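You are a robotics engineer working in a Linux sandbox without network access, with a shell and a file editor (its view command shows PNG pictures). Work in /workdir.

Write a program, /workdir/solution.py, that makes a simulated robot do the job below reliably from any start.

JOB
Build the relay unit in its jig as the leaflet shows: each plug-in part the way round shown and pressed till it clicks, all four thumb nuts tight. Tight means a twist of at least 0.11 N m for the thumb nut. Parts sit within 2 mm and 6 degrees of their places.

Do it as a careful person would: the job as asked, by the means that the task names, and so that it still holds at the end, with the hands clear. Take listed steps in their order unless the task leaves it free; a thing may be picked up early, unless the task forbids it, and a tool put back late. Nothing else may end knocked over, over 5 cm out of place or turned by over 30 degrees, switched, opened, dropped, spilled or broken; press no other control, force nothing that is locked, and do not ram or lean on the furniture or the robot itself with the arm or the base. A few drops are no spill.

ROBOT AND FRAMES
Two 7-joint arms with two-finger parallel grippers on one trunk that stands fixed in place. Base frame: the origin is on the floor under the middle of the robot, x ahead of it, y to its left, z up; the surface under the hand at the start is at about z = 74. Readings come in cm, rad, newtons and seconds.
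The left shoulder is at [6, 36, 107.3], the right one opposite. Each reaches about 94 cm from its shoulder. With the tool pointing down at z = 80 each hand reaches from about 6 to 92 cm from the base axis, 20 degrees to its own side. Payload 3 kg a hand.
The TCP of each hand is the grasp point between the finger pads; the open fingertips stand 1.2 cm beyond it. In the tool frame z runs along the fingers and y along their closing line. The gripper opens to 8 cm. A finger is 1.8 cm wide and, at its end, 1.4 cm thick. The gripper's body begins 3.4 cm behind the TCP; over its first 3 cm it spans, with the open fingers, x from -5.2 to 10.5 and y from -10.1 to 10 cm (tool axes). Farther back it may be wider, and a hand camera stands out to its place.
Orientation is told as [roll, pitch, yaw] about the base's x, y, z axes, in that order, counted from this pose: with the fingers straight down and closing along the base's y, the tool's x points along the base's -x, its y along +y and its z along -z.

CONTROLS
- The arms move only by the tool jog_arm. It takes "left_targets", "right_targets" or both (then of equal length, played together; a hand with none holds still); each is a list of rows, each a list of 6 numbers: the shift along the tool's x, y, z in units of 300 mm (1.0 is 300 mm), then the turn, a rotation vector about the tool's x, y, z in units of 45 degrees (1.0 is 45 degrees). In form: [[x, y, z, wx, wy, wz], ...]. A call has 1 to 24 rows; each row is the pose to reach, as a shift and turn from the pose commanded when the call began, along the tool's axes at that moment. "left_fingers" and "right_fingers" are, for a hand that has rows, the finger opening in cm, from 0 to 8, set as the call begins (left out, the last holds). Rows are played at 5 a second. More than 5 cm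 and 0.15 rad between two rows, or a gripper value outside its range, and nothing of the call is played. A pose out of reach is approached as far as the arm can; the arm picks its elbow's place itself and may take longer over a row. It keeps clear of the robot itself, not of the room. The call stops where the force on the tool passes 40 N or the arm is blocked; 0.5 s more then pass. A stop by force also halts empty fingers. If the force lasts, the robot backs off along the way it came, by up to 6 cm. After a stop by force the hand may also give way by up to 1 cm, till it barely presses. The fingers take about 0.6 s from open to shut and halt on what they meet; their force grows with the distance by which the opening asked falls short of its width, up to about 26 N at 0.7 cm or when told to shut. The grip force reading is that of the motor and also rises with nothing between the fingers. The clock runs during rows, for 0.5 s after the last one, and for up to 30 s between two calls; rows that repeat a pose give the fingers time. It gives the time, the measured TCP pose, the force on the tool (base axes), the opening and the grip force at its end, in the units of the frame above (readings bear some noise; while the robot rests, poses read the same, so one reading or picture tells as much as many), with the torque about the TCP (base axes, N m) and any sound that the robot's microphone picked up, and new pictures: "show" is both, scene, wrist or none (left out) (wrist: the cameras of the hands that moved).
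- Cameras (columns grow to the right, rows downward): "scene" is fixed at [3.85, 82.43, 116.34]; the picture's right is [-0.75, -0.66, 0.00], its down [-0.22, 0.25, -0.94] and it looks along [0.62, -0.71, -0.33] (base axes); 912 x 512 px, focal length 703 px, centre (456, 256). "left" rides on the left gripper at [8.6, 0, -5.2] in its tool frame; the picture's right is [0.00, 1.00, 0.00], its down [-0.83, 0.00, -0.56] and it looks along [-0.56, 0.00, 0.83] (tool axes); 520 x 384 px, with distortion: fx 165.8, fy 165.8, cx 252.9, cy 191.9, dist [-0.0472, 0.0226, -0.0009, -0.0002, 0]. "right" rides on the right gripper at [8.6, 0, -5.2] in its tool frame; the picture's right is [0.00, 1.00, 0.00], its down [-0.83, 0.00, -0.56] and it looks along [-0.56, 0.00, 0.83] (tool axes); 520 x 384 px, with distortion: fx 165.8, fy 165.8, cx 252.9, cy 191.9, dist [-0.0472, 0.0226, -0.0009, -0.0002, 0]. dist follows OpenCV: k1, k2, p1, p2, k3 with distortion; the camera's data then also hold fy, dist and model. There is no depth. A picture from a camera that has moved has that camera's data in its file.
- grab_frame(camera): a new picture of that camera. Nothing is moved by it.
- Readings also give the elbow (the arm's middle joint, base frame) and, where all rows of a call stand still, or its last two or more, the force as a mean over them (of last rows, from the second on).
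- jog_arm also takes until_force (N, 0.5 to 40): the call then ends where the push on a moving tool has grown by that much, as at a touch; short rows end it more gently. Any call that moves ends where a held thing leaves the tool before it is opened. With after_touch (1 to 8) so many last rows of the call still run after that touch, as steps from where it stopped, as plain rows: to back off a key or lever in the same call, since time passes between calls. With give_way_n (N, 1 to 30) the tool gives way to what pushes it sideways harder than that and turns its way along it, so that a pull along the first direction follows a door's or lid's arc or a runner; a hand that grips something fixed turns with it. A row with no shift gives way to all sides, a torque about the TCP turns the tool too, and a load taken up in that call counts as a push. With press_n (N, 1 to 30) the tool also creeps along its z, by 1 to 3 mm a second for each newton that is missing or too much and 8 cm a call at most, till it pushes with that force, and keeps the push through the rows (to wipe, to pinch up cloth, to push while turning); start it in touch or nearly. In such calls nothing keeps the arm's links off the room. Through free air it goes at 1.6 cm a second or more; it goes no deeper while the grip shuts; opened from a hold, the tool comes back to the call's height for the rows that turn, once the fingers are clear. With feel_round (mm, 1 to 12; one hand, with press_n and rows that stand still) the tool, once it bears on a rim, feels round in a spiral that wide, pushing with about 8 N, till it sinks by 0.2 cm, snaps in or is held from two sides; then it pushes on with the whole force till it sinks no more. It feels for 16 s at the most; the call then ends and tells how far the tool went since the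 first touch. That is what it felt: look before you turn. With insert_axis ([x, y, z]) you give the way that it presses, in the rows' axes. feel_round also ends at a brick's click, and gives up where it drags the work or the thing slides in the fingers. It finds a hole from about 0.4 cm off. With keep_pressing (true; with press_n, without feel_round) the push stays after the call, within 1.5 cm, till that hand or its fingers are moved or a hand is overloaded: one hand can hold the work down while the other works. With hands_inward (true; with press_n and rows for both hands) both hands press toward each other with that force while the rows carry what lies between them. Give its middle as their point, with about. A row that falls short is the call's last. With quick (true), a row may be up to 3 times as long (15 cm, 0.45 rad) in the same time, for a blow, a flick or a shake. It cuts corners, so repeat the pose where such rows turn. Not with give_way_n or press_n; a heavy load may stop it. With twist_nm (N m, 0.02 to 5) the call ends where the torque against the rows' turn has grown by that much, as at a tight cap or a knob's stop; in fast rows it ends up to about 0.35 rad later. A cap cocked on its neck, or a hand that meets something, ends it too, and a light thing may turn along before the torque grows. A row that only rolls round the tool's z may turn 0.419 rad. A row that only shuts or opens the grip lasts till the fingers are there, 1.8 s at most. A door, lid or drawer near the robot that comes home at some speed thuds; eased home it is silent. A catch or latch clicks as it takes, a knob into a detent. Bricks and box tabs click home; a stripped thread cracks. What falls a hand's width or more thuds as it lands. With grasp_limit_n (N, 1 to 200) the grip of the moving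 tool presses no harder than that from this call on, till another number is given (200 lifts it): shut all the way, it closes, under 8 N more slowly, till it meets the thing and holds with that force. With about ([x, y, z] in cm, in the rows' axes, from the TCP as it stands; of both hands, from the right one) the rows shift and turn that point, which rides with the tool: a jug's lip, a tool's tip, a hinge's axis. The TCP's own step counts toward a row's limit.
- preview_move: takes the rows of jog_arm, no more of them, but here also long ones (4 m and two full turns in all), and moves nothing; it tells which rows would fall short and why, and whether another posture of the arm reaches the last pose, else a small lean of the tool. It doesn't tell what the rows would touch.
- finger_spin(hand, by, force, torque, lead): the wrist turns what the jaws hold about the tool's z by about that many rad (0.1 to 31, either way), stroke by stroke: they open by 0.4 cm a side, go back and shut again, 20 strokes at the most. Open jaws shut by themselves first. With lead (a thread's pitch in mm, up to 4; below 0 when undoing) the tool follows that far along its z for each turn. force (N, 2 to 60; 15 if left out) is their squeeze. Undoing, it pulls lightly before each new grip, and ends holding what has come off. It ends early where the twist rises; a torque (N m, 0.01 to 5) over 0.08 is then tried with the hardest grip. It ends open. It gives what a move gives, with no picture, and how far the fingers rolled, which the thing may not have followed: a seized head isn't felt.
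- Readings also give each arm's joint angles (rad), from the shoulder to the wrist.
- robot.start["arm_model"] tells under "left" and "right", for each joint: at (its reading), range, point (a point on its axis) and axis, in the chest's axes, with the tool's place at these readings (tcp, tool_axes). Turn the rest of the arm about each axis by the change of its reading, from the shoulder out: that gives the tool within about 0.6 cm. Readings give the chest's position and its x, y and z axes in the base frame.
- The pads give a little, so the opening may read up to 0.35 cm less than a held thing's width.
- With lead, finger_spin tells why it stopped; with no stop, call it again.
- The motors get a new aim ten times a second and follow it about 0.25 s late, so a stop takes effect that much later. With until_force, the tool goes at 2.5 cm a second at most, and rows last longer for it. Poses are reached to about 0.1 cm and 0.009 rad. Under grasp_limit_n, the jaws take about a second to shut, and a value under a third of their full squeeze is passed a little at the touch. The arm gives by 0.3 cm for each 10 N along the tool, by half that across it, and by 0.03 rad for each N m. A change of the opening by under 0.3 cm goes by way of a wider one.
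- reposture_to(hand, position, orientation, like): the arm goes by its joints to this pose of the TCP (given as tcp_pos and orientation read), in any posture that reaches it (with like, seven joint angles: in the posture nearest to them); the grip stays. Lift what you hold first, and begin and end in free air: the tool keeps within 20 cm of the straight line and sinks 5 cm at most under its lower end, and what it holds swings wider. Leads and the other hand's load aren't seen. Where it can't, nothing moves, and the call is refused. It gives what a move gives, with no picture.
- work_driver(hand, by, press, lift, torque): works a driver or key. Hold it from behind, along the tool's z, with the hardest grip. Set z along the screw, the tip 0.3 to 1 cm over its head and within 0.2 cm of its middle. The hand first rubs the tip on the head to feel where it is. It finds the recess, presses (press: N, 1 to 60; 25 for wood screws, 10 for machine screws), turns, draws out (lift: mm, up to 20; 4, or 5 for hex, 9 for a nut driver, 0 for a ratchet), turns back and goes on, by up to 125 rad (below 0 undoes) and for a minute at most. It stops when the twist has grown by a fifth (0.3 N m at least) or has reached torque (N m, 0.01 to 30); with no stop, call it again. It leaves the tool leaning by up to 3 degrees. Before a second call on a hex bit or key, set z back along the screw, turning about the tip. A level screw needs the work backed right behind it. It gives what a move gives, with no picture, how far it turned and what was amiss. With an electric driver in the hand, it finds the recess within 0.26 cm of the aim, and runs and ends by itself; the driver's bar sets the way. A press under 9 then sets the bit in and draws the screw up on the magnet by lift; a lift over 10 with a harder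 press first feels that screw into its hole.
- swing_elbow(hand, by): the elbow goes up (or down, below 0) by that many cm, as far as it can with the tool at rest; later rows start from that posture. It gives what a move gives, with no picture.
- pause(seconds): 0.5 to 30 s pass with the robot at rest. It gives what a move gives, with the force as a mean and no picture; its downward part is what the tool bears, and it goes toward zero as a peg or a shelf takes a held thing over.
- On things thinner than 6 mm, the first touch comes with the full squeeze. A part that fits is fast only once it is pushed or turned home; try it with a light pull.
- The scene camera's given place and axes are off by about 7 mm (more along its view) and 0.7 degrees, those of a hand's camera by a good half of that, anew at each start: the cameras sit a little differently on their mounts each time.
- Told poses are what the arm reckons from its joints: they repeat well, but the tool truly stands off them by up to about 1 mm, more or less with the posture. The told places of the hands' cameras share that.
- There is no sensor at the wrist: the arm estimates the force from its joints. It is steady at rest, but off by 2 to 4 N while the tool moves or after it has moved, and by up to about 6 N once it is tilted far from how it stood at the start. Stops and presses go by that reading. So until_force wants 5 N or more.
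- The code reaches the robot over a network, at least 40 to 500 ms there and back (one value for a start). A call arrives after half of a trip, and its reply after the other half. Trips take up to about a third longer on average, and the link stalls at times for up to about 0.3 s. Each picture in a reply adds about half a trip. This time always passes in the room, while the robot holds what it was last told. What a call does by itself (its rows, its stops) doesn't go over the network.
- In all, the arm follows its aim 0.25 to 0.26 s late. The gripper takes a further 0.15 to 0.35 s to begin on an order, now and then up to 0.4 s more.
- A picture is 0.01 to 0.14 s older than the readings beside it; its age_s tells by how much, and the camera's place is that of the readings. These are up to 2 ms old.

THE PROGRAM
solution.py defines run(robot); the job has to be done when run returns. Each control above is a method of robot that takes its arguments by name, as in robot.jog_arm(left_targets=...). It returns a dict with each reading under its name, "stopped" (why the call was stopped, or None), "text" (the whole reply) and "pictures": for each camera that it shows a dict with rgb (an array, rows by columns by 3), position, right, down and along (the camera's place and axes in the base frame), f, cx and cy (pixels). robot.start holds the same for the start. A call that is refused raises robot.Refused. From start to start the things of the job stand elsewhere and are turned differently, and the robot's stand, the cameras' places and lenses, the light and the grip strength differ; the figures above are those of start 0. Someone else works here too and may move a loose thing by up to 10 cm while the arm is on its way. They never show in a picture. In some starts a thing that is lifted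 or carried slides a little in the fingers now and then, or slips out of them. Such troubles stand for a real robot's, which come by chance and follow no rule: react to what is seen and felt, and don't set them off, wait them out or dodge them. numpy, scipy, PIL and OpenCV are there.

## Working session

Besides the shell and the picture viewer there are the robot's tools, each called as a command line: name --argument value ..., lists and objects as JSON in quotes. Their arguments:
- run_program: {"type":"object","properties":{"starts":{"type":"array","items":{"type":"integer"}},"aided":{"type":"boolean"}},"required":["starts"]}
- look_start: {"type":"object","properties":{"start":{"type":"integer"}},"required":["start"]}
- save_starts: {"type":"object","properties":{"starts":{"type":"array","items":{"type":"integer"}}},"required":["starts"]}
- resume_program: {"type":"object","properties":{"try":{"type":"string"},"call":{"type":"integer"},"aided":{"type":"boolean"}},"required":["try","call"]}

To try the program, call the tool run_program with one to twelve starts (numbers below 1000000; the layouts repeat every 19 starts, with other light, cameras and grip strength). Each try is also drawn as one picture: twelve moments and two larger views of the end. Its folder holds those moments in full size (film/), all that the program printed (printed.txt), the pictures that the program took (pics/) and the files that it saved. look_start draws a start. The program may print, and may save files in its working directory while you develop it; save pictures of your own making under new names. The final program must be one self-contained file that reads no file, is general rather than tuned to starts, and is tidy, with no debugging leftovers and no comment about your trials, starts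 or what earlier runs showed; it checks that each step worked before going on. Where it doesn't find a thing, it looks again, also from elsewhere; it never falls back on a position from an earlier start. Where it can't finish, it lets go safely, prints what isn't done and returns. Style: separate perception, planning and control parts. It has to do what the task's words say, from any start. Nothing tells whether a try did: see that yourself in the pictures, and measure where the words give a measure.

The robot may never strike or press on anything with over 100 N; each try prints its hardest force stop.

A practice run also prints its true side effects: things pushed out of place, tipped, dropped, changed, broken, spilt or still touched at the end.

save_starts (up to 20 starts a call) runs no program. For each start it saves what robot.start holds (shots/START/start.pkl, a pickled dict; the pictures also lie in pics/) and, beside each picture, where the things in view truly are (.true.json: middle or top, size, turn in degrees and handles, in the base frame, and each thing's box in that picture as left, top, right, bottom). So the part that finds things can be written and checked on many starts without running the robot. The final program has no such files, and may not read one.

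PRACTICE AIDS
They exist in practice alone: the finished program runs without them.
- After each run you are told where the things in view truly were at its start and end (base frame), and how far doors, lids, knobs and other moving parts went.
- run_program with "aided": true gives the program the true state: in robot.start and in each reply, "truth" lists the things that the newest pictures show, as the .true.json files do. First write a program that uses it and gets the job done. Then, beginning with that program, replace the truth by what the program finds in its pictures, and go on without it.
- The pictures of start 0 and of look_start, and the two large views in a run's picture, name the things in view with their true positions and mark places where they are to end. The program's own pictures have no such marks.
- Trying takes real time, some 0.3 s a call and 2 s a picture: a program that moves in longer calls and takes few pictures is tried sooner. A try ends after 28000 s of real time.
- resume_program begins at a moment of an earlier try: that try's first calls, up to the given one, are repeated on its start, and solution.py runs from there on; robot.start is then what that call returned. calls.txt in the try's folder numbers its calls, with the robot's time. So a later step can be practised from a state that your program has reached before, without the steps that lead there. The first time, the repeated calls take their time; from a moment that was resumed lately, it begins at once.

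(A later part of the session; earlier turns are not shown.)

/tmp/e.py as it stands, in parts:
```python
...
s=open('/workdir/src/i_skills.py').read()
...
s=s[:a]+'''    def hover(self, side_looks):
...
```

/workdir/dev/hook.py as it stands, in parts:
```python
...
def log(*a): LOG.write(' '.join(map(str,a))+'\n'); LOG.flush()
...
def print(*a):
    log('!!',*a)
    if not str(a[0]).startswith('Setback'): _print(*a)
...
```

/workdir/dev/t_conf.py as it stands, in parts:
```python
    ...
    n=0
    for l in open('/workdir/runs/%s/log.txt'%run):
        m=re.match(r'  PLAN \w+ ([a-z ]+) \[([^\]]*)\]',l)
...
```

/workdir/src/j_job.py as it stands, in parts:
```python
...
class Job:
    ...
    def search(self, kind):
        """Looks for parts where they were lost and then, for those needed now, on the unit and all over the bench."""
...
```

```bash
cd /workdir; cat > dev/brief.py <<'E'
"""brief.py RUN [from [to]] : one short line per move"""
import sys,re
run=sys.argv[1]; a=int(sys.argv[2]) if len(sys.argv)>2 else 0; b=int(sys.argv[3]) if len(sys.argv)>3 else 10**9
n=0; cur=''; out=[]
def P(s): return '('+','.join('%.1f'%float(x) for x in s.replace(',',' ').split())+')'
for l in open('/workdir/runs/%s/log.txt'%run):
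    m=re.match(r'   #(\d+)',l)
    if m: n=int(m[1])
    if l.startswith('=='): out.append((n,cur)); cur='#%s'%re.search(r'call (\d+)',l)[1]
    m=re.match(r'  PLAN (\w)\w+ ([a-z ]+) \[([^\]]*)\] lean (\d+) -> (.*) cost (\S+) depth (\S+) w (\S+) tilts \[(\d+), (\d+)\] (\d+)s',l)
    if m: cur+=' %s:%s%sL%s>%s d%.1f w%.1f %s/%s%s'%(m[1],m[2].split()[-1][:5],P(m[3]),m[4],('L'+re.search(r'(\d+)\)$',m[5])[1]) if 'STAGE' in m[5] else 'seat',float(m[7]),float(m[8]),m[9],m[10],' %ss'%m[11] if int(m[11])>15 else '')
    if 'PLAN NONE' in l: cur+=' NONE '+l.split()[-1]
    m=re.match(r'  confirm v \[(\d+).*? q(\S+) .*lean (\d+)',l)
    if m: cur+=' v%sq%sL%s'%(m[1],m[2][1:],m[3])
    m=re.match(r'  discover \[(\d*).*?\] \[(.*)\] missing',l)
    if m and n>60: cur+=' D%s'%(m[1] if m[2] else '-')
    if 'DROP' in l: cur+=' DROP'
    if 'TRUTH' in l and l.count('(')==1: cur+=l[7:].strip().replace(' ','')
    if 'False' in l: cur+=' '+l.split()[0]+'F'
    if l.startswith('!!'): cur+=' !'+' '.join(re.sub(r';.*','',l).split()[-4:])
out.append((n,cur))
for n,c in out:
    if a<=n<=b and c and (' D' in c or '!' in c or '>L' in c or 'F' in c): print(c)
E
for r in 6 7; do echo -- $r; python3 dev/brief.py 016_start$r | head -42; done
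```

```text
-- 6
#79 l:relay(64.7,41.0,75.5)L0>seat d1.5 w1.2 0/0 v22q.04L0 DROP !!! Setback: test drop.
#95 D24 l:relay(45.5,7.7,75.5)L0>seat d1.5 w1.2 0/0 v27q.07L0
#145 l:relay(67.5,41.9,74.6)L90>L4 d0.8 w2.9 27/59 v35q.91L90
#198 l:relay(55.9,36.7,74.6)L90>L4 d0.6 w2.9 24/62 v44q.86L90 DROP !!! Setback: test drop.
#223 D48 r:relay(35.5,2.6,75.5)L90>L0 d1.5 w1.2 30/60 v51q.98L90
#321 l:conve(33.3,5.0,75.3)L0>seat d1.5 w1.5 0/0 v68q.94L0 DROP[([45.2,-10.1,74.8],90)] !!! Setback: test drop.
#337 D- D73 l:conve(45.2,-10.1,74.8)L90>L4 d0.9 w2.6 30/56 v76q.75L90
#412 l:card(55.8,22.7,76.3)L0>seat d1.5 w0.7 0/0 v87q.92L0 DROP[([44.2,2.1,74.3],90)] !!! Setback: test drop.
#430 D89 l:card(44.2,2.0,74.4)L90>L90 d0.6 w3.4 0/0 v92q.64L90
#468 l:card(30.2,-5.4,74.4)L90>L4 d0.4 w3.2 30/56 v97q.53L90 !otherwise than it seemed.
#480 r:card(30.4,-5.8,74.4)L90>L90 d0.6 w3.4 0/0 v101q.66L90
#507 l:card(34.5,15.6,74.4)L90>L90 d0.6 w3.4 0/0 v106q.77L90 !otherwise than it seemed.
#523 l:card(34.4,15.4,74.4)L90>L4 d0.4 w3.2 30/56 v110q.61L87 !finds no free way.
#554 r:card(47.4,-0.9,75.7)L4>seat d1.2 w0.7 4/0 v115q.76L90 !otherwise than it seemed.
#571 l:card(47.8,-1.7,74.4)L90>L90 d0.6 w3.3 0/0 v119q.88L90 !otherwise than it seemed.
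#586 r:card(48.2,-2.0,74.4)L90>L4 d0.4 w3.2 51/35 v123q.92L90
#631 l:plug(59.9,19.6,75.7)L0>seat d0.6 w3.1 0/0 v132q.97L0 DROP !!! Setback: test drop.
#651 D134 r:plug(39.2,-11.8,75.2)L0>L0 d1.5 w3.1 0/0 v137q.95L0
#680 l:plug(44.3,-1.0,75.3)L0>L0 d1.5 w3.1 0/0 18s v140q.96L0
#699 l:plug(44.3,-1.0,75.2)L0>L0 d1.5 w3.1 0/0 v143q.96L0
#716 l:plug(44.3,-1.0,75.2)L0>L0 d1.5 w1.4 0/0 18s v146q.91L0
#733 l:plug(44.3,-1.0,75.2)L0>L0 d1.5 w3.1 0/0 19s v149q.94L0
#750 l:plug(44.2,-1.0,75.2)L0>L0 d1.5 w3.1 0/0 v152q.95L0
#767 l:plug(44.2,-1.0,75.2)L0>L0 d1.5 w3.1 0/0 v155q.97L0
#784 l:plug(44.3,-1.0,75.2)L0>L0 d1.5 w3.1 0/0 v158q.95L0
#801 l:plug(44.3,-1.0,75.2)L0>L0 d1.5 w3.1 0/0 v161q.95L0
#818 l:plug(44.3,-0.9,75.2)L0>L0 d1.5 w1.4 0/0 v164q.91L0
#835 l:plug(44.4,-1.0,75.2)L0>L0 d1.5 w3.1 0/0 v167q.98L0
#852 l:plug(44.3,-1.0,75.3)L0>L0 d1.5 w3.1 0/0 v170q.96L0
#869 l:plug(44.3,-1.0,75.2)L0>L0 d1.5 w3.1 0/0 v173q.97L0
#886 l:plug(44.3,-1.0,75.2)L0>L0 d1.5 w3.1 0/0 v176q.98L0
#903 l:plug(44.3,-1.1,75.2)L0>L0 d1.5 w1.4 0/0 v179q.91L0
#920 l:plug(44.3,-1.0,75.2)L1>L0 d1.5 w1.4 1/0 17s v182q.93L0
#937 l:plug(44.3,-0.9,75.2)L0>L0 d1.5 w1.4 0/0 v185q.95L0
#954 l:plug(44.3,-1.0,75.3)L0>L0 d1.5 w3.1 0/0 v188q.96L0
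#971 l:plug(44.3,-1.0,75.3)L0>L0 d1.5 w3.1 0/0 v191q.95L0
#988 l:plug(44.3,-1.0,75.2)L0>L0 d1.5 w3.1 0/0 v194q.95L0
#1005 l:plug(44.2,-1.1,75.3)L0>L0 d1.5 w3.1 0/0 v197q.97L0
#1022 l:plug(44.3,-1.0,75.2)L0>L0 d1.5 w3.1 0/0 v200q.94L0
#1039 l:plug(44.2,-1.0,75.2)L0>L0 d1.5 w3.1 0/0 v203q.92L0 !4 x thumb nut.
-- 7
#139 r:relay(71.8,-4.0,75.5)L0>L0 d1.5 w2.9 0/0 v34q.99L0
#185 r:fuse(72.4,-9.4,75.3)L0>L0 d1.2 w2.8 6/6 v41q.86L0 DROP[([70.8,-9.3,75.3],0)] !!! Setback: test drop.
#205 D43 r:fuse(70.8,-9.4,75.4)L0>seat d1.5 w0.8 0/0 v46q.93L0
#281 l:card(55.8,17.6,76.2)L0>seat d1.5 w0.7 0/0 v58q.93L0 DROP[([50.0,20.0,74.8],90)] !!! Setback: test drop.
#300 D60 l:card(50.0,19.9,74.8)L90>L90 d0.6 w2.5 0/0 v63q.58L90
#332 r:card(36.1,-1.5,74.3)L90>L90 d0.6 w2.5 0/0 v68q.82L90
#358 l:card(34.1,3.0,74.3)L90>L90 d0.6 w3.0 8/8 v73q.73L90
#385 r:card(30.8,-2.2,74.3)L90>L90 d0.6 w3.0 0/0 17s v78q.43L90 !longer where it was.
#400 D- D- D- D- D- D- D100 r:card(31.4,-2.0,74.3)L90>L90 d0.6 w3.0 0/0 v107q.40L98 !longer where it was.
#499 D- D- D- D- D- D- D129 l:card(31.3,-2.0,74.3)L90>L90 d0.6 w3.0 0/0 17s v136q.58L90
#608 l:card(35.3,1.3,74.3)L90>L90 d0.6 w3.0 0/0 v141q.76L90 !otherwise than it seemed.
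#620 l:card(35.3,0.9,74.3)L90>L90 d0.6 w3.0 8/8 v145q.74L90
#643 l:card(27.9,-3.9,74.3)L90>L90 d0.6 w3.0 8/8 v150q.28L90 !longer where it was.
#655 D- D- D160 l:card(27.4,-4.2,74.4)L90>L4 d0.4 w3.2 30/56 !finds no free way.
#705 l:card(27.4,-4.2,74.4)L90>L4 d0.4 w3.2 30/56 !finds no free way.
#720 l:card(27.4,-4.2,74.4)L90>L4 d0.4 w3.2 30/56 !finds no free way.
#735 l:card(27.4,-4.2,74.4)L90>L90 d0.6 w3.0 0/0 v172q.43L90 !longer where it was.
#748 D176 l:card(27.1,-4.4,74.4)L90>L4 d0.4 w3.2 30/56 v179q.36L93 !longer where it was.
#776 D183 l:card(27.1,-4.4,74.4)L90>L4 d0.4 w3.2 30/56 v186q.34L111 !longer where it was.
#804 D190 l:card(27.1,-4.3,74.4)L90>L4 d0.4 w3.2 30/56 v193q.71L90 !otherwise than it seemed.
#832 r:card(27.4,-4.1,74.3)L90>L90 d0.6 w3.0 0/0 v197q.74L90 !4 x thumb nut.
```

```bash
cd /workdir && for r in 2 16 18 10; do echo -- $r; python3 dev/brief.py 016_start$r | sed 's/ !!! Setback: test drop.//; s/otherwise than it seemed./otherwise/; s/longer where it was./gone/' | grep -vE 'L0>seat.*L0$' | head -26; done
```

```text
-- 2
#73 r:relay(71.0,-8.9,75.5)L0>seat d1.5 w1.2 0/0 v20q.02L0 DROP
#144 l:relay(81.3,15.0,75.4)L0>seat d1.5 w1.2 0/0 v33q.01L0 !thing left the tool
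#157 D35 l:relay(72.9,0.8,74.6)L90>L4 d0.6 w2.9 48/38 29s v38q.68L90 !thing left the tool
#188 D42 l:relay(29.5,-19.1,74.6)L95>L4 d0.8 w2.9 53/38 38s v45q.81L90 DROP
#232 D47 r:relay(31.9,-5.2,75.5)L180>L90 d1.5 w1.2 54/36 32s v50q0.53L0 !gone
#257 D54 r:relay(31.9,-5.1,75.5)L180>L90 d1.2 w1.2 33/57 23s !near the robot's body)
#289 r:relay(31.9,-5.1,75.5)L180>L90 d1.2 w1.2 33/57 19s v60q.87L175 !otherwise
#302 l:relay(31.8,-5.2,75.5)L175>L90 d1.5 w1.2 53/33 21s v64q.73L180 !otherwise
#319 r:relay(31.9,-5.1,75.5)L180>L90 d1.5 w1.2 54/36 28s v68q0.53L0 !gone
#335 D72 r:relay(31.9,-5.1,75.5)L180>L90 d1.2 w1.2 33/57 26s !short: out of reach.
#355 r:relay(31.9,-5.1,75.5)L180>L90 d1.2 w1.2 33/57 32s v77q.82L180
#380 r:relay(36.9,-20.8,75.4)L90>L0 d1.5 w1.2 33/57 33s !finds no free way.
#395 l:relay(36.9,-20.8,75.4)L90>L0 d1.5 w1.2 54/36 44s !finds no free way.
#423 r:relay(36.9,-20.8,75.4)L90>L0 d1.5 w1.2 33/57 39s !finds no free way.
#423 l:relay(36.9,-20.8,75.4)L90>L0 d1.5 w1.2 54/36 27s !finds no free way.
#451 r:relay(36.9,-20.8,75.4)L90>L0 d1.5 w1.2 33/57 22s !finds no free way.
#451 l:relay(36.9,-20.8,75.4)L90>L0 d1.5 w1.2 54/36 39s !finds no free way.
#479 r:relay(70.8,-7.9,75.5)L180>L180 d1.5 w1.2 0/0 37s v85q.79L180
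#503 r:relay(29.3,-5.0,75.4)L180>L90 d1.2 w1.2 33/57 v90q.82L180 !otherwise
#516 l:relay(29.2,-5.2,75.5)L180>L90 d1.5 w1.2 54/36 !finds no free way.
#548 r:relay(29.2,-5.2,75.5)L180>L90 d1.5 w1.2 54/36 v94q.65L180
#572 r:relay(34.1,-8.8,75.4)L90>L0 d1.5 w1.2 30/60 !finds no free way.
#576 r:relay(34.1,-8.8,75.4)L90>L0 d1.5 w1.2 54/36 !finds no free way.
#576 r:relay(34.1,-8.8,75.4)L90>L4 d1.2 w1.2 51/35 20s !finds no free way.
#576 l:relay(34.1,-8.8,75.4)L90>L0 d1.2 w1.2 51/39 21s v99q.88L90 !otherwise
#598 r:relay(34.0,-8.8,75.4)L90>L0 d1.5 w1.2 30/60 !finds no free way.
-- 16
#49 l:board(79.4,17.3,76.5)L0>seat d1.5 w2.4 0/0 v15q.76L0 !out of the fingers.
#135 l:relay(47.7,14.9,76.0)L0>seat d1.5 w1.2 0/0 v33q.00L0 DROP
#196 l:relay(64.2,14.5,75.3)L50>L0 d1.5 w2.9 29/21 v45q.85L87 !otherwise
#208 l:relay(64.8,13.9,75.1)L87>L4 d0.8 w2.9 34/53 v49q.81L88 !otherwise
#220 l:relay(64.7,13.9,75.1)L88>L90 d1.1 w3.0 0/20 v53q.78L93 DROP
#242 D57 r:relay(29.8,-21.5,74.6)L90>L4 d0.4 w2.9 21/65 !finds no free way.
#257 l:relay(29.8,-21.5,74.6)L90>L0 d0.6 w2.9 51/39 !finds no free way.
#273 r:relay(29.8,-21.5,74.6)L90>L4 d0.4 w2.9 21/65 !finds no free way.
#273 l:relay(29.8,-21.5,74.6)L90>L0 d0.6 w2.9 51/39 !finds no free way.
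#289 r:relay(29.8,-21.5,74.6)L90>L4 d0.4 w2.9 21/65 !finds no free way.
#289 l:relay(29.8,-21.5,74.6)L90>L0 d0.6 w2.9 51/39 !finds no free way.
#305 l:relay(29.8,-21.5,74.6)L90>L90 d0.8 w2.9 0/0 v60q.89L93
#329 r:relay(36.8,-23.8,74.7)L90>L4 d0.8 w2.9 27/59 v65q.92L90 !finds no free way.
#441 r:conve(46.1,-2.7,75.3)L0>seat d1.5 w1.5 0/0 v84q.03L1 DROP[([37.3,-15.7,74.8],90)]
#457 D- D89 r:conve(37.4,-15.8,74.8)L90>L0 d0.9 w2.6 33/57 v92q.81L90 !otherwise
#488 r:conve(38.0,-15.6,74.8)L90>L0 d0.9 w2.6 33/57 !finds no free way.
#492 r:conve(38.0,-15.6,74.8)L90>L4 d0.8 w2.6 30/56 !finds no free way.
#492 l:conve(38.0,-15.6,74.8)L90>L4 d1.5 w2.6 51/35 !finds no free way.
#520 r:conve(38.0,-15.6,74.8)L90>L4 d1.5 w2.6 51/35 !finds no free way.
#520 r:conve(38.0,-15.6,74.8)L90>L4 d0.8 w2.6 30/56 !finds no free way.
#520 l:conve(38.0,-15.6,74.8)L90>L4 d1.5 w2.6 51/35 !finds no free way.
#548 r:conve(38.0,-15.6,74.8)L90>L4 d1.5 w2.6 51/35 !finds no free way.
#548 l:conve(38.0,-15.6,74.8)L90>L4 d1.5 w2.6 51/35 !finds no free way.
#576 l:conve(38.0,-15.6,74.8)L90>L90 d1.1 w2.6 0/0 v96q.77L90 !otherwise
#589 l:conve(37.4,-15.8,74.8)L90>L0 d0.9 w2.6 33/57 v100q.72L90 !finds no free way.
#620 D104 r:conve(44.5,-16.8,75.3)L90>L90 d1.5 w2.6 0/0 v107q.92L90
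-- 18
#136 l:relay(77.2,8.9,75.5)L0>seat d1.5 w1.2 0/0 v32q.05L0 DROP
#155 D34 r:relay(78.6,-7.8,74.6)L90>L90 d0.8 w3.0 0/0 v37q.89L90 DROP
#186 D40 r:relay(62.2,-8.1,77.6)L106>L90 d0.6 w2.5 8/19 v43q.56L105 !squarely on the relay.
#213 D47 l:relay(62.2,-8.0,77.6)L103>L90 d0.6 w3.1 8/13 17s v50q.56L102 !otherwise
#237 r:relay(62.3,-8.1,77.6)L102>L90 d0.6 w3.1 8/12 v54q.54L102 !otherwise
#252 r:relay(62.2,-8.1,77.5)L102>L90 d0.6 w3.1 8/12 v58q.56L102 !otherwise
#265 r:relay(62.3,-8.1,77.5)L102>L90 d0.6 w2.9 0/18 v62q.59L103 !otherwise
#274 l:relay(62.3,-8.1,77.5)L103>L90 d0.6 w3.1 8/13 v65q.56L102 !otherwise
#291 r:relay(62.3,-8.1,77.6)L102>L90 d0.8 w3.1 8/21 v69q.59L102
#317 r:relay(38.0,-1.7,74.6)L90>L0 d0.6 w2.9 30/60 v74q.93L90 !otherwise
#329 l:relay(38.1,-1.6,74.6)L90>L4 d0.8 w2.9 27/59 v78q.90L90
#387 l:fuse(51.7,1.6,75.3)L0>seat d1.5 w0.8 0/0 v89q.94L0 DROP[([51.7,1.6,75.3],0)]
#439 l:fuse(56.4,19.0,75.9)L0>seat d1.2 w0.8 0/0 v98q.94L0 DROP[([63.5,8.3,74.4],90)]
#459 D100 l:fuse(63.5,8.3,74.4)L90>L90 d0.6 w3.6 0/0 v103q.86L90
#495 l:fuse(38.6,-6.8,74.4)L90>L4 d0.4 w2.8 33/53 v108q.95L90
#543 r:conve(49.5,-4.0,75.3)L0>seat d1.5 w1.5 0/0 v117q.01L0 DROP[([55.6,-0.1,74.8],90)]
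#559 D119 l:conve(55.7,-0.7,75.3)L90>L90 d1.5 w1.5 0/0 21s v122q.47L90 !gone
#583 D126 r:conve(55.6,-0.1,74.8)L90>L90 d1.1 w2.6 0/0 v129q.78L90 !otherwise
#607 r:conve(55.6,-0.2,74.8)L90>L90 d1.1 w2.6 16/16 v133q.72L90
#632 l:conve(45.2,-5.4,74.8)L90>L4 d1.5 w2.6 51/35 v138q.69L90
#684 l:card(60.8,17.6,76.2)L0>seat d1.5 w0.7 0/0 v147q.93L0 DROP[([54.7,-1.6,74.3],90)]
#704 D149 l:card(54.7,-1.4,74.4)L90>L90 d0.6 w3.0 0/0 v152q.76L90
#741 r:card(47.8,-6.8,74.3)L90>L90 d0.6 w3.0 0/0 v157q.56L90 !otherwise
#757 r:card(48.2,-7.3,74.3)L90>L90 d0.6 w3.0 8/8 v161q.65L90 !otherwise
#769 l:card(48.4,-7.3,74.3)L90>L90 d0.6 w3.0 0/0 v165q.76L90
#795 r:card(44.8,-6.9,74.3)L90>L90 d0.6 w3.0 0/0 v170q.43L75 !gone
-- 10
#98 l:relay(47.0,13.6,75.5)L0>seat d1.5 w2.9 0/0 v26q.99L0 DROP
#186 l:fuse(51.5,12.1,75.4)L0>seat d0.9 w0.8 0/0 v43q.22L90 !gone
#195 D45 l:fuse(50.9,11.5,74.5)L90>L90 d0.6 w3.6 0/0 v48q.84L90 DROP[([45.9,8.3,74.4],90)]
#226 D52 r:fuse(46.0,8.2,74.5)L90>L4 d0.4 w2.8 33/53 v55q.87L90
#305 l:conve(50.5,3.0,75.3)L0>seat d1.5 w1.5 0/0 v68q.02L0 DROP[([50.4,3.0,75.3],0)]
#351 l:card(55.9,27.6,76.3)L0>seat d1.5 w0.7 0/0 v77q.87L0 DROP[([56.8,2.2,77.4],88)]
#371 D79 l:card(56.8,2.1,77.4)L90>L4 d0.6 w3.2 24/62 v82q.80L90
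#403 r:card(38.3,4.2,76.3)L4>seat d1.5 w0.7 4/0 v87q0.02L85 !gone
#418 D- D- D- D- D- D- D109 NONE 12s !it can be taken.
#501 D116 r:card(39.5,2.7,74.3)L90>L90 d0.6 w3.0 0/0 v119q.76L90
#537 l:card(33.2,2.5,74.3)L90>L90 d0.6 w3.0 8/8 v124q.36L78 !gone
#553 D- D- D134 r:card(33.7,3.5,74.4)L90>L90 d0.6 w3.0 0/0 17s v137q.78L90 !otherwise
#599 r:card(33.5,2.9,74.3)L90>L90 d0.6 w2.5 8/8 v141q.66L90
#622 r:card(33.3,-0.6,74.3)L90>L90 d0.6 w3.0 0/0 23s v146q.77L90
#645 r:card(30.1,11.5,74.4)L90>L90 d0.6 w3.0 0/0 v151q.40L90 !gone
#657 D- D- D161 l:card(30.3,12.0,74.3)L90>L90 d0.6 w3.0 8/8 v164q.59L90
#712 r:card(30.9,0.2,74.3)L90>L90 d0.6 w3.0 0/0 v169q.51L77 !otherwise
#728 l:card(30.3,0.5,74.6)L77>L0 d0.4 w3.2 26/51 v173q.64L90 !otherwise
#744 l:card(30.5,0.3,74.4)L90>L4 d0.4 w3.2 30/56 v177q.87L90 !finds no free way.
#832 l:plug(39.2,40.6,75.2)L0>seat d0.8 w3.1 10/10 v190q.92L0 DROP
#877 r:space(64.6,-28.2,76.0)L0>seat d1.5 w1.2 0/0 v199q.98L0 DROP
#1043 r:space(66.7,-22.5,76.5)L98>L0 d0.9 w1.2 59/39 v240q.58L90 DROP
#1066 D244 r:space(51.3,-5.0,74.6)L90>L90 d0.8 w4.0 0/0 v247q.79L90
#1101 r:space(32.4,3.0,74.6)L90>L0 d0.4 w1.2 30/60 v252q.93L90
#1124 l:space(41.4,4.0,76.1)L0>seat d1.5 w1.2 0/0 v256q.93L0 !!! dev: time cap
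```

```bash
cd /workdir && wc -l src/*.py dev/*.py
```

```text
   230 src/a_geometry.py
   152 src/b_catalogue.py
   250 src/c_views.py
   322 src/d_finding.py
   102 src/e_scene.py
   148 src/f_planning.py
   251 src/g_grips.py
   161 src/h_control.py
   323 src/i_skills.py
   130 src/j_job.py
    44 dev/ba.py
    23 dev/brief.py
     6 dev/ed.py
    23 dev/geo.py
    95 dev/hook.py
    74 dev/lib.py
    32 dev/m_all.py
    23 dev/m_jig.py
    28 dev/m_parts.py
    30 dev/m_shapes.py
    13 dev/map.py
     7 dev/mk.py
     9 dev/mkcal.py
     7 dev/mont.py
    11 dev/show.py
    13 dev/stats.py
    15 dev/t_conf.py
    20 dev/t_find.py
    13 dev/t_hand.py
    21 dev/t_plan.py
    48 dev/x2.py
    25 dev/x3.py
    23 dev/x4.py
    37 dev/xlib.py
  2709 total
```

```bash
cd /workdir && cat src/a_geometry.py src/b_catalogue.py
```

```text
"""Builds the relay unit in its jig, in the order and the way round that the leaflet shows.

Parts of this file: geometry, catalogue (what the things look like), perception, planning,
control, and the job. Lengths are in cm, poses are 4 x 4 matrices in the robot's base frame.
"""
import contextlib
import functools
import itertools
from dataclasses import dataclass, field, replace

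import cv2
import numpy as np
from scipy import ndimage
from scipy.linalg import block_diag
from scipy.spatial.transform import Rotation

# =============================================================================================
# Geometry
# =============================================================================================

X, Y, Z = np.eye(3)


def pose(rotation=np.eye(3), position=(0, 0, 0)):
    result = np.eye(4)
    result[:3, :3] = rotation
    result[:3, 3] = position
    return result


def shift(x=0.0, y=0.0, z=0.0):
    return pose(position=(x, y, z))


def turn(axis, degrees):
    return pose(Rotation.from_rotvec(np.radians(degrees) * np.asarray(axis)).as_matrix())


def inverse(frame):
    return pose(frame[:3, :3].T, -frame[:3, 3] @ frame[:3, :3])


def carry(frame, points):
    """Points given in a frame, told in the frame's parent."""
    return np.asarray(points) @ frame[:3, :3].T + frame[:3, 3]


def from_step(step):
    """The pose for a shift and a rotation vector."""
    return pose(Rotation.from_rotvec(step[3:]).as_matrix(), step[:3])


def step_between(start, end):
    """Shift and rotation vector that lead from one pose to another, in the first one's axes."""
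    relative = inverse(start) @ end
    return np.r_[relative[:3, 3], Rotation.from_matrix(relative[:3, :3]).as_rotvec()]


def separation(first, second):
    """Distance (cm) and angle (degrees) between two poses."""
    step = step_between(first, second)
    return length(step[:3]), np.degrees(length(step[3:]))


def length(vectors):
    return np.linalg.norm(vectors, axis=-1)


def unit(vectors):
    return vectors / np.maximum(length(vectors), 1e-9)[..., None]


def heading(vector):
    return np.degrees(np.arctan2(vector[1], vector[0]))


def lean(frame):
    """Angle between a frame's z axis and the vertical, in degrees."""
    return np.degrees(np.arccos(np.clip(frame[2, 2], -1, 1)))


def wrapped(degrees):
    return (degrees + 180) % 360 - 180


@dataclass
class Solid:
    """A box, or an upright cylinder that fills it."""
    colour: str
    centre: np.ndarray
    half: np.ndarray
    is_round: bool = False

    def skeleton(self):
        """Points along the solid's edges, corners included."""
        steps = [np.linspace(-half, half, int(min(4 * half, 60)) + 2) for half in self.half]
        if self.is_round:
            angles = spread(np.pi, min(0.8, 0.8 / self.half[0]))
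            ring = self.half[0] * np.c_[np.cos(angles), np.sin(angles), 0 * angles]
            return self.centre + np.vstack([ring + z * Z for z in (*steps[2][:-1:3], self.half[2])])
        ends = [(-half, half) for half in self.half]
        return self.centre + [offset for axis in range(3) for offset in
                              itertools.product(*ends[:axis], steps[axis], *ends[axis + 1:])]


def box(colour, x, y, width, depth, bottom, top):
    return Solid(colour, np.array([x, y, (bottom + top) / 2]),
                 np.array([width, depth, top - bottom]) / 2)


def cylinder(colour, x, y, diameter, bottom, top):
    solid = box(colour, x, y, diameter, diameter, bottom, top)
    solid.is_round = True
    return solid


def spread(half, pitch):
    """Evenly spaced values within +-half that keep off the ends."""
    count = max(1, round(2 * half / pitch))
    return ((np.arange(count) + 0.5) / count * 2 - 1) * half


class Shape:
    """A rigid thing made of solids, with the queries that seeing and planning need."""

    def __init__(self, solids, pitch=0.25):
        self.solids, self.pitch = solids, pitch
        self.colours = [solid.colour for solid in solids]
        self.centres = np.array([solid.centre for solid in solids], np.float32)
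        self.halves = np.array([solid.half for solid in solids], np.float32)
        self.is_round = np.array([solid.is_round for solid in solids])
        self.low = (self.centres - self.halves).min(0).astype(float)
        self.high = (self.centres + self.halves).max(0).astype(float)
        self.middle = (self.low + self.high) / 2
        self.radius = length(self.high - self.low) / 2
        self.corners = np.array(list(itertools.product(*zip(self.low, self.high))))
        self.fixed_edges = np.array([[*point, *tangent, index]
                                     for index, solid in enumerate(solids)
                                     for point, tangent in self._edges_of(solid)])

    def _edges_of(self, solid):
        sides = [(-half, half) if half > 0.03 else (0.0,) for half in solid.half]
        if solid.is_round:
            for angle in spread(np.pi, min(self.pitch / solid.half[0], 0.6)):
                out = np.array([np.cos(angle), np.sin(angle), 0])
                for height in sides[2]:
                    yield solid.centre + solid.half[0] * out + height * Z, np.cross(Z, out)
            return
        for axis in np.flatnonzero(solid.half > 0.16):
            places = list(sides)
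            places[axis] = spread(solid.half[axis] - 0.08, self.pitch)
            for offset in itertools.product(*places):
                yield solid.centre + offset, np.eye(3)[axis]

    def edges(self, eye):
        """Points on the edges and on the cylinders' outlines: place, tangent, solid's index."""
        rows = [self.fixed_edges]
        for index in np.flatnonzero(self.is_round & (self.halves[:, 2] > 0.12)):
            centre, half = self.centres[index], self.halves[index]
            towards = (eye - centre) * [1, 1, 0]
            cosine = half[0] / max(length(towards), 1e-6)
            if cosine < 0.9:
                across = np.cross(Z, unit(towards)) * np.sqrt(1 - cosine ** 2)
                rows.append([[*centre + half[0] * (cosine * unit(towards) + side * across) + z * Z,
                              *Z, index]
                             for side in (-1, 1) for z in spread(half[2], min(self.pitch, 0.3))])
        rows = np.vstack(rows)
        return rows[:, :3], rows[:, 3:6], rows[:, 6].astype(int)

    def cast(self, eye, rays):
        """For each ray: how far it goes (inf on a miss) and the solid that it meets (or -1)."""
        rays = np.where(abs(rays) < 1e-6, 1e-6, rays).astype(np.float32)
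        offsets = (self.centres - eye).astype(np.float32)
        enter, leave = [], []
        for axis in range(3):
            middle = offsets[:, axis] / rays[:, axis, None]
            reach = self.halves[:, axis] / abs(rays[:, axis, None])
            enter.append(middle - reach)
            leave.append(middle + reach)
        if self.is_round.any():
            flat, radius = offsets[self.is_round, :2], self.halves[self.is_round, 0]
            square = (rays[:, :2] ** 2).sum(1)[:, None]
            middle = rays[:, :2] @ flat.T / square
            inside = middle ** 2 - ((flat ** 2).sum(1) - radius ** 2) / square
            reach = np.sign(inside) * np.sqrt(abs(inside))
            enter[0][:, self.is_round], leave[0][:, self.is_round] = middle - reach, middle + reach
        enter = np.maximum(np.maximum(enter[0], enter[1]), enter[2])
        leave = np.minimum(np.minimum(leave[0], leave[1]), leave[2])
        enter[(enter > leave) | (enter < 0)] = np.inf
        distance = enter.min(1)
        return distance, np.where(np.isfinite(distance), enter.argmin(1), -1)


class Bulk:
    """The solids of several placed shapes, for telling how near two such sets come."""

    def __init__(self, placed, keep=lambda solid: True):
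        solids = [(solid, place) for shape, place in placed for solid in shape.solids
                  if solid.half.min() > 0.03 and keep(solid)]
        self.axes = np.float32([place[:3, :3] for _, place in solids])
        self.centres = np.float32([carry(place, solid.centre) for solid, place in solids])
        self.halves = np.float32([solid.half for solid, _ in solids])
        self.is_round = np.array([solid.is_round for solid, _ in solids])
        self.points = np.float32(np.vstack([carry(place, solid.skeleton) for solid, place in solids]))
        self.low, self.high = self.points.min(0), self.points.max(0)

    def distances(self, points, which=slice(None)):
        """Signed distances from the points to the solids, one row for each solid."""
        offsets = abs((np.float32(points) - self.centres[which, None]) @ self.axes[which])
        beyond, is_round = offsets - self.halves[which, None], self.is_round[which]
        beyond[is_round, :, 0] += length(offsets[is_round, :, :2]) - offsets[is_round, :, 0]
        beyond[is_round, :, 1] = -1e3
        x, y, z = np.moveaxis(beyond, 2, 0)
        outside = np.sqrt(np.maximum(x, 0) ** 2 + np.maximum(y, 0) ** 2 + np.maximum(z, 0) ** 2)
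        return outside + np.minimum(np.maximum(np.maximum(x, y), z), 0)

    def gap(self, place, other, enough=3.0):
        """The gap to another bulk when this one is put at place; no more than enough."""
        back, result = inverse(place), enough
        theirs = carry(back, other.points)
        theirs = theirs[((theirs > self.low - enough) & (theirs < self.high + enough)).all(1)]
        if len(theirs):
            result = min(result, self.distances(theirs).min())
        reach = abs(back[:3, :3] @ other.axes) @ other.halves[:, :, None]
        near = (abs(carry(back, other.centres) - (self.low + self.high) / 2)
                < reach[:, :, 0] + (self.high - self.low) / 2 + max(result, 0)).all(1)
        if near.any() and result > 0:
            result = min(result, other.distances(carry(place, self.points), near).min())
        return float(result)


# =============================================================================================
# Catalogue. Each thing's frame has the axes of the leaflet's view from above: x to the right,
# y to the back. The origin lies under a small part's foot, and on the top face of a plate.
# =============================================================================================

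STUDS = [(-7.1, 4.6), (7.1, 4.6), (-7.8, -4.6), (7.8, -4.6)]
STUD_HEIGHT, COLLAR_HEIGHT, BASE_HEIGHT = 6.0, 0.8, 1.2
BOARD_THICKNESS, COVER_THICKNESS, SPACER_HEIGHT = 0.16, 0.3, 4.0
SIDES = (-1, 1)

JIG = Shape([
    box('black', 0, 0, 20.92, 14.92, -BASE_HEIGHT + 0.04, -0.45),
    box('white', 0, 0, 17.92, 11.93, -0.45, 0),
    *(cylinder('brass', x, y, 1.12, 0, COLLAR_HEIGHT) for x, y in STUDS),
    cylinder('brass', 0, 0, 1.0, 0, COLLAR_HEIGHT),
    *(cylinder('grey', x, y, 0.48, COLLAR_HEIGHT, STUD_HEIGHT) for x, y in STUDS),
    *(box('white', 8.26 * a, 6.53 * b, 3.44, 0.9, -0.45, 0.25) for a in SIDES for b in SIDES),
    *(box('white', 9.53 * a, 5.05 * b, 0.9, 2.06, -0.45, 0.25) for a in SIDES for b in SIDES),
], pitch=0.5)

BOARD = Shape([
    box('green', 0, 0, 17, 11, -BOARD_THICKNESS, 0),
    box('blue', 0, -0.4, 2.36, 2.36, 0, 2.8),
    box('black', 0, -4.35, 1.18, 0.78, 0, 0.12),
    *(cylinder('brass', x, y, 0.98, 0, 0.01) for x, y in STUDS),
    *(cylinder('any', x, y, 0.55, 0, 0.02) for x, y in STUDS),
    *(box('black', x, 3.1, 1.44, 2.86, 0, 0.66) for x in (-4.5, -1.5, 1.5, 4.5)),
    *(box('green', x, -4.4, 3.24, 1.44, 0, 0.66) for x in (-3.2, 3.2)),
    box('yellow', -6.4, -0.8, 1.02, 2.84, 0, 1.05),
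    box('red', -3.7, -0.8, 1.02, 2.84, 0, 1.05),
    box('purple', 3.6, -0.8, 1.08, 3.44, 0, 1.03),
    box('white', 6.6, -0.8, 1.65, 2.8, 0, 1.0),
], pitch=0.35)

COVER = Shape([
    box('any', 0, 0, 17.96, 11.96, -COVER_THICKNESS + 0.03, 0),
    box('dark', 0, 0, 4.3, 1.12, 0, 1.78),
    box('yellow', 0, -4.75, 6.0, 1.36, 0, 0.02),
    *(cylinder('hole', x, y, 0.66, 0, 0.02) for x, y in STUDS),
], pitch=0.35)

RELAY = Shape([box('orange', 0, 0, 1.24, 2.85, 0.62, 2.97), box('black', 0, 0, 1.0, 2.4, 0, 0.62),
               box('white', 0, 0.95, 0.8, 0.68, 2.97, 3.02)])
RED_FUSE, YELLOW_FUSE = (Shape([
    box(colour, 0, 0, 0.84, 2.84, 0.66, 2.67), box('grey', 0, 0, 0.6, 2.4, 0, 0.66),
    *(box('grey', 0, side, 0.26, 0.4, 2.67, 2.7) for side in SIDES)]) for colour in ('red', 'yellow'))
CARD = Shape([box('purple', -0.26, 0, 0.18, 3.34, 0.66, 3.38), box('purple', 0, 0, 0.6, 3.0, 0, 0.66),
              box('grey', 0.1, 0, 0.54, 2.76, 0.98, 3.06)])
CONVERTER = Shape([box('black', 0, 0, 1.53, 2.63, 0.62, 2.57), box('black', 0, 0, 1.2, 2.3, 0, 0.62),
                   cylinder('white', 0, 0.7, 0.71, 2.58, 2.61), box('dark', 0, 0, 1.53, 2.63, 2.57, 2.58)])
PLUG = Shape([box('green', 0, 0, 3.13, 1.44, 0.6, 2.38), box('black', 0, 0, 2.82, 1.0, 0, 0.6),
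              *(cylinder('mark', x, 0.22, 0.28, 2.38, 2.42) for x in spread(1.5, 0.5))])
SPACER = Shape([cylinder('white', 0, 0, 1.19, 0, SPACER_HEIGHT),
                cylinder('dark', 0, 0, 0.53, -0.01, SPACER_HEIGHT + 0.01)])
NUT = Shape([cylinder('brass', 0, 0, 1.96, 0.38, 1.28), cylinder('brass', 0, 0, 1.2, 0, 0.38),
             cylinder('dark', 0, 0, 0.49, -0.01, 1.29)])


@dataclass(eq=False)
class Kind:
    """A sort of part.

    Seats are where its origin belongs, told from the top of the base; entry is how far above a
    seat it meets its socket or stud. Telltales are the solids whose colours give it away, and the
    handle is what the fingers may grip. A half turn about any of the symmetries changes nothing.
    """
    name: str
    shape: Shape
    seats: list
    entry: float
    clicks: bool = True
    symmetries: tuple = ()
    telltales: tuple = (0,)
    handle: Solid = None

    def __post_init__(self):
        self.handle = self.handle or self.shape.solids[0]
        self.is_plate, self.is_round = self.shape.radius > 5, self.handle.is_round


BOARD_TOP = COLLAR_HEIGHT + BOARD_THICKNESS
SOCKET_FLOOR = BOARD_TOP + 0.35
COVER_TOP = BOARD_TOP + SPACER_HEIGHT + COVER_THICKNESS
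MAIN_BOARD = Kind('main board', BOARD, [(0, 0, BOARD_TOP)], STUD_HEIGHT - COLLAR_HEIGHT, clicks=False,
                  telltales=(1,), handle=BOARD.solids[1])
GUARD_COVER = Kind('guard cover', COVER, [(0, 0, COVER_TOP)], STUD_HEIGHT - COVER_TOP + COVER_THICKNESS,
                   clicks=False, telltales=(2, 1), handle=COVER.solids[1])
THUMB_NUT = Kind('thumb nut', NUT, [(*stud, COVER_TOP) for stud in STUDS], STUD_HEIGHT - COVER_TOP,
                 clicks=False, symmetries=(2,))
BUILD_ORDER = [
    MAIN_BOARD,
    Kind('relay', RELAY, [(x, 3.1, SOCKET_FLOOR) for x in (-4.5, -1.5, 1.5, 4.5)], 0.31),
    Kind('yellow fuse', YELLOW_FUSE, [(-6.4, -0.8, SOCKET_FLOOR)], 0.7, symmetries=(2,)),
    Kind('red fuse', RED_FUSE, [(-3.7, -0.8, SOCKET_FLOOR)], 0.7, symmetries=(2,)),
    Kind('power converter', CONVERTER, [(6.6, -0.8, SOCKET_FLOOR)], 0.65, telltales=(0, 2)),
    Kind('logic card', CARD, [(3.6, -0.8, SOCKET_FLOOR)], 0.68, handle=box('any', 0, 0, 0.72, 3.2, 0.98, 3.06)),
    Kind('terminal plug', PLUG, [(x, -4.4, SOCKET_FLOOR) for x in (-3.2, 3.2)], 0.31),
    Kind('spacer', SPACER, [(*stud, BOARD_TOP) for stud in STUDS], STUD_HEIGHT - BOARD_TOP, clicks=False,
         symmetries=(0, 1, 2)),
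    GUARD_COVER,
    THUMB_NUT,
]

# What is fixed to the bench around the jig, told from the point of the bench top under the jig.
BENCH_FRONT, BENCH_BACK, BENCH_LEFT, BENCH_RIGHT = -39.0, 38.0, -56.0, 62.0
MAT_LEFT, MAT_RIGHT = -41.0, 55.0
TRAY_HEIGHT = 0.5
BENCH_TOP = Shape([box('any', 0, -1.5, 240, 80, -3, 0)], pitch=50)
WALL = Shape([box('any', 0, 43.5, 240, 10, 0, 120)], pitch=50)
TRAYS = Shape([
    box('dark', -26, -4.5, 19, 17, -1, TRAY_HEIGHT), box('dark', 26, -8, 19, 10, -1, TRAY_HEIGHT),
    *(cylinder('grey', x, -5.5, 0.35, TRAY_HEIGHT, 1.8) for x in (18.8, 23.6, 28.4, 33.2)),
    *(box('black', x, y, 1, 12, 0, 1) for x, y in ((-31, 13.5), (-21, 13.5), (21, 6.5), (31, 6.5))),
    box('black', -26, 13.5, 9, 2, 0, 0.2), box('black', 26, 6.5, 9, 2, 0, 0.2),
    *(box('grey', 11.6 * side, 0, 2.2, 2.3, -1, 0.22) for side in SIDES),
    *(cylinder('grey', 11.7 * side, 0, 0.9, 0.22, 0.45) for side in SIDES)], pitch=0.8)
POCKETS = [*((x, 6, 1.75, 3.15) for x in (-7.2, -2.4, 2.4, 7.2)), (-7.2, 0, 1.35, 3.15), (-2.4, 0, 1.35, 3.15),
           (2.4, 0, 1.35, 3.75), (7.2, 0, 1.95, 3.05), (-4, -6, 3.55, 1.75), (4, -6, 3.55, 1.75)]
POCKET_RIMS = Shape([
    box('dark', x + a * (width - 0.3) / 2, y + b * (depth - 0.3) / 2, 0.3 if a else width, 0.3 if b else depth,
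        TRAY_HEIGHT, 0.93)
    for x, y, width, depth in POCKETS for a, b in ((1, 0), (-1, 0), (0, 1), (0, -1))], pitch=50)
NEIGHBOUR = Shape([box('motley', -68.3, -5.2, 40, 15.2, 0, 1.2), box('motley', -73, -4, 38, 16, 0, 5.5),
                   box('motley', -68.6, 12, 40, 13, 0, 1.5)], pitch=50)
LEAFLET, LEAFLET_TILT = Shape([box('white', 0, 0, 42.0, 0.02, 0, 30.0)], pitch=1), turn(X, -28)
LEAFLET_BULK = [(Shape([box('motley', 0, 0.25, 42.6, 0.7, -0.4, 30.3)], pitch=50), LEAFLET_TILT),
                (Shape([box('motley', 0, 7.5, 42.4, 15, 0, 0.3), box('motley', 0, 11.5, 22, 8, 0, 13)], pitch=50),
                 shift())]
FURNITURE = [(BENCH_TOP, shift()), (WALL, shift()), (TRAYS, shift()), (POCKET_RIMS, shift(-26, -4.5)),
             (NEIGHBOUR, shift()), *((shape, shift(-70.8, 18.4) @ place) for shape, place in LEAFLET_BULK)]

# The hand, in the tool frame.
DOWN = pose(np.diag([-1.0, 1.0, -1.0]))
HAND_CAMERA = turn(Y, -34.2) @ turn(Z, 90)
HAND_CAMERA[:3, 3] = 8.63, 0, -5.2
PALM = Shape([box('any', 0, 0, 4.0, 20.4, -6.0, -3.45), box('any', 0, 0, 5.4, 20.8, -12.8, -6.0),
              box('any', -3.9, 0, 2.7, 3.4, -8.5, -4.7), box('any', 0, 0, 7.6, 19, -15.5, -11.2),
              cylinder('any', 0, 0, 9.2, -27, -11.0)], pitch=50)
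HAND_BODY = [
    (PALM, shift()),
    (Shape([box('any', 0, 0, 2.7, 2.7, -2.9, -0.3)], pitch=50), HAND_CAMERA),
    (Shape([box('any', 3, 0, 7, 1.2, -0.6, 0.6)], pitch=50), shift(3, 0, -9.7) @ turn(Y, -24))]


@functools.lru_cache
def fingers(opening, margin=0.0):
    tiers = ((1.8, 1.36, -1.1, 1.2 + margin), (2.0, 2.0, -2.0, -1.1), (2.1, 2.65, -3.6, -2.0))
    return Shape([box('any', 0, side * (opening + thick + margin) / 2, wide + 2 * margin,
                      thick + margin, low, high)
                  for side in SIDES for wide, thick, low, high in tiers], pitch=50)
```

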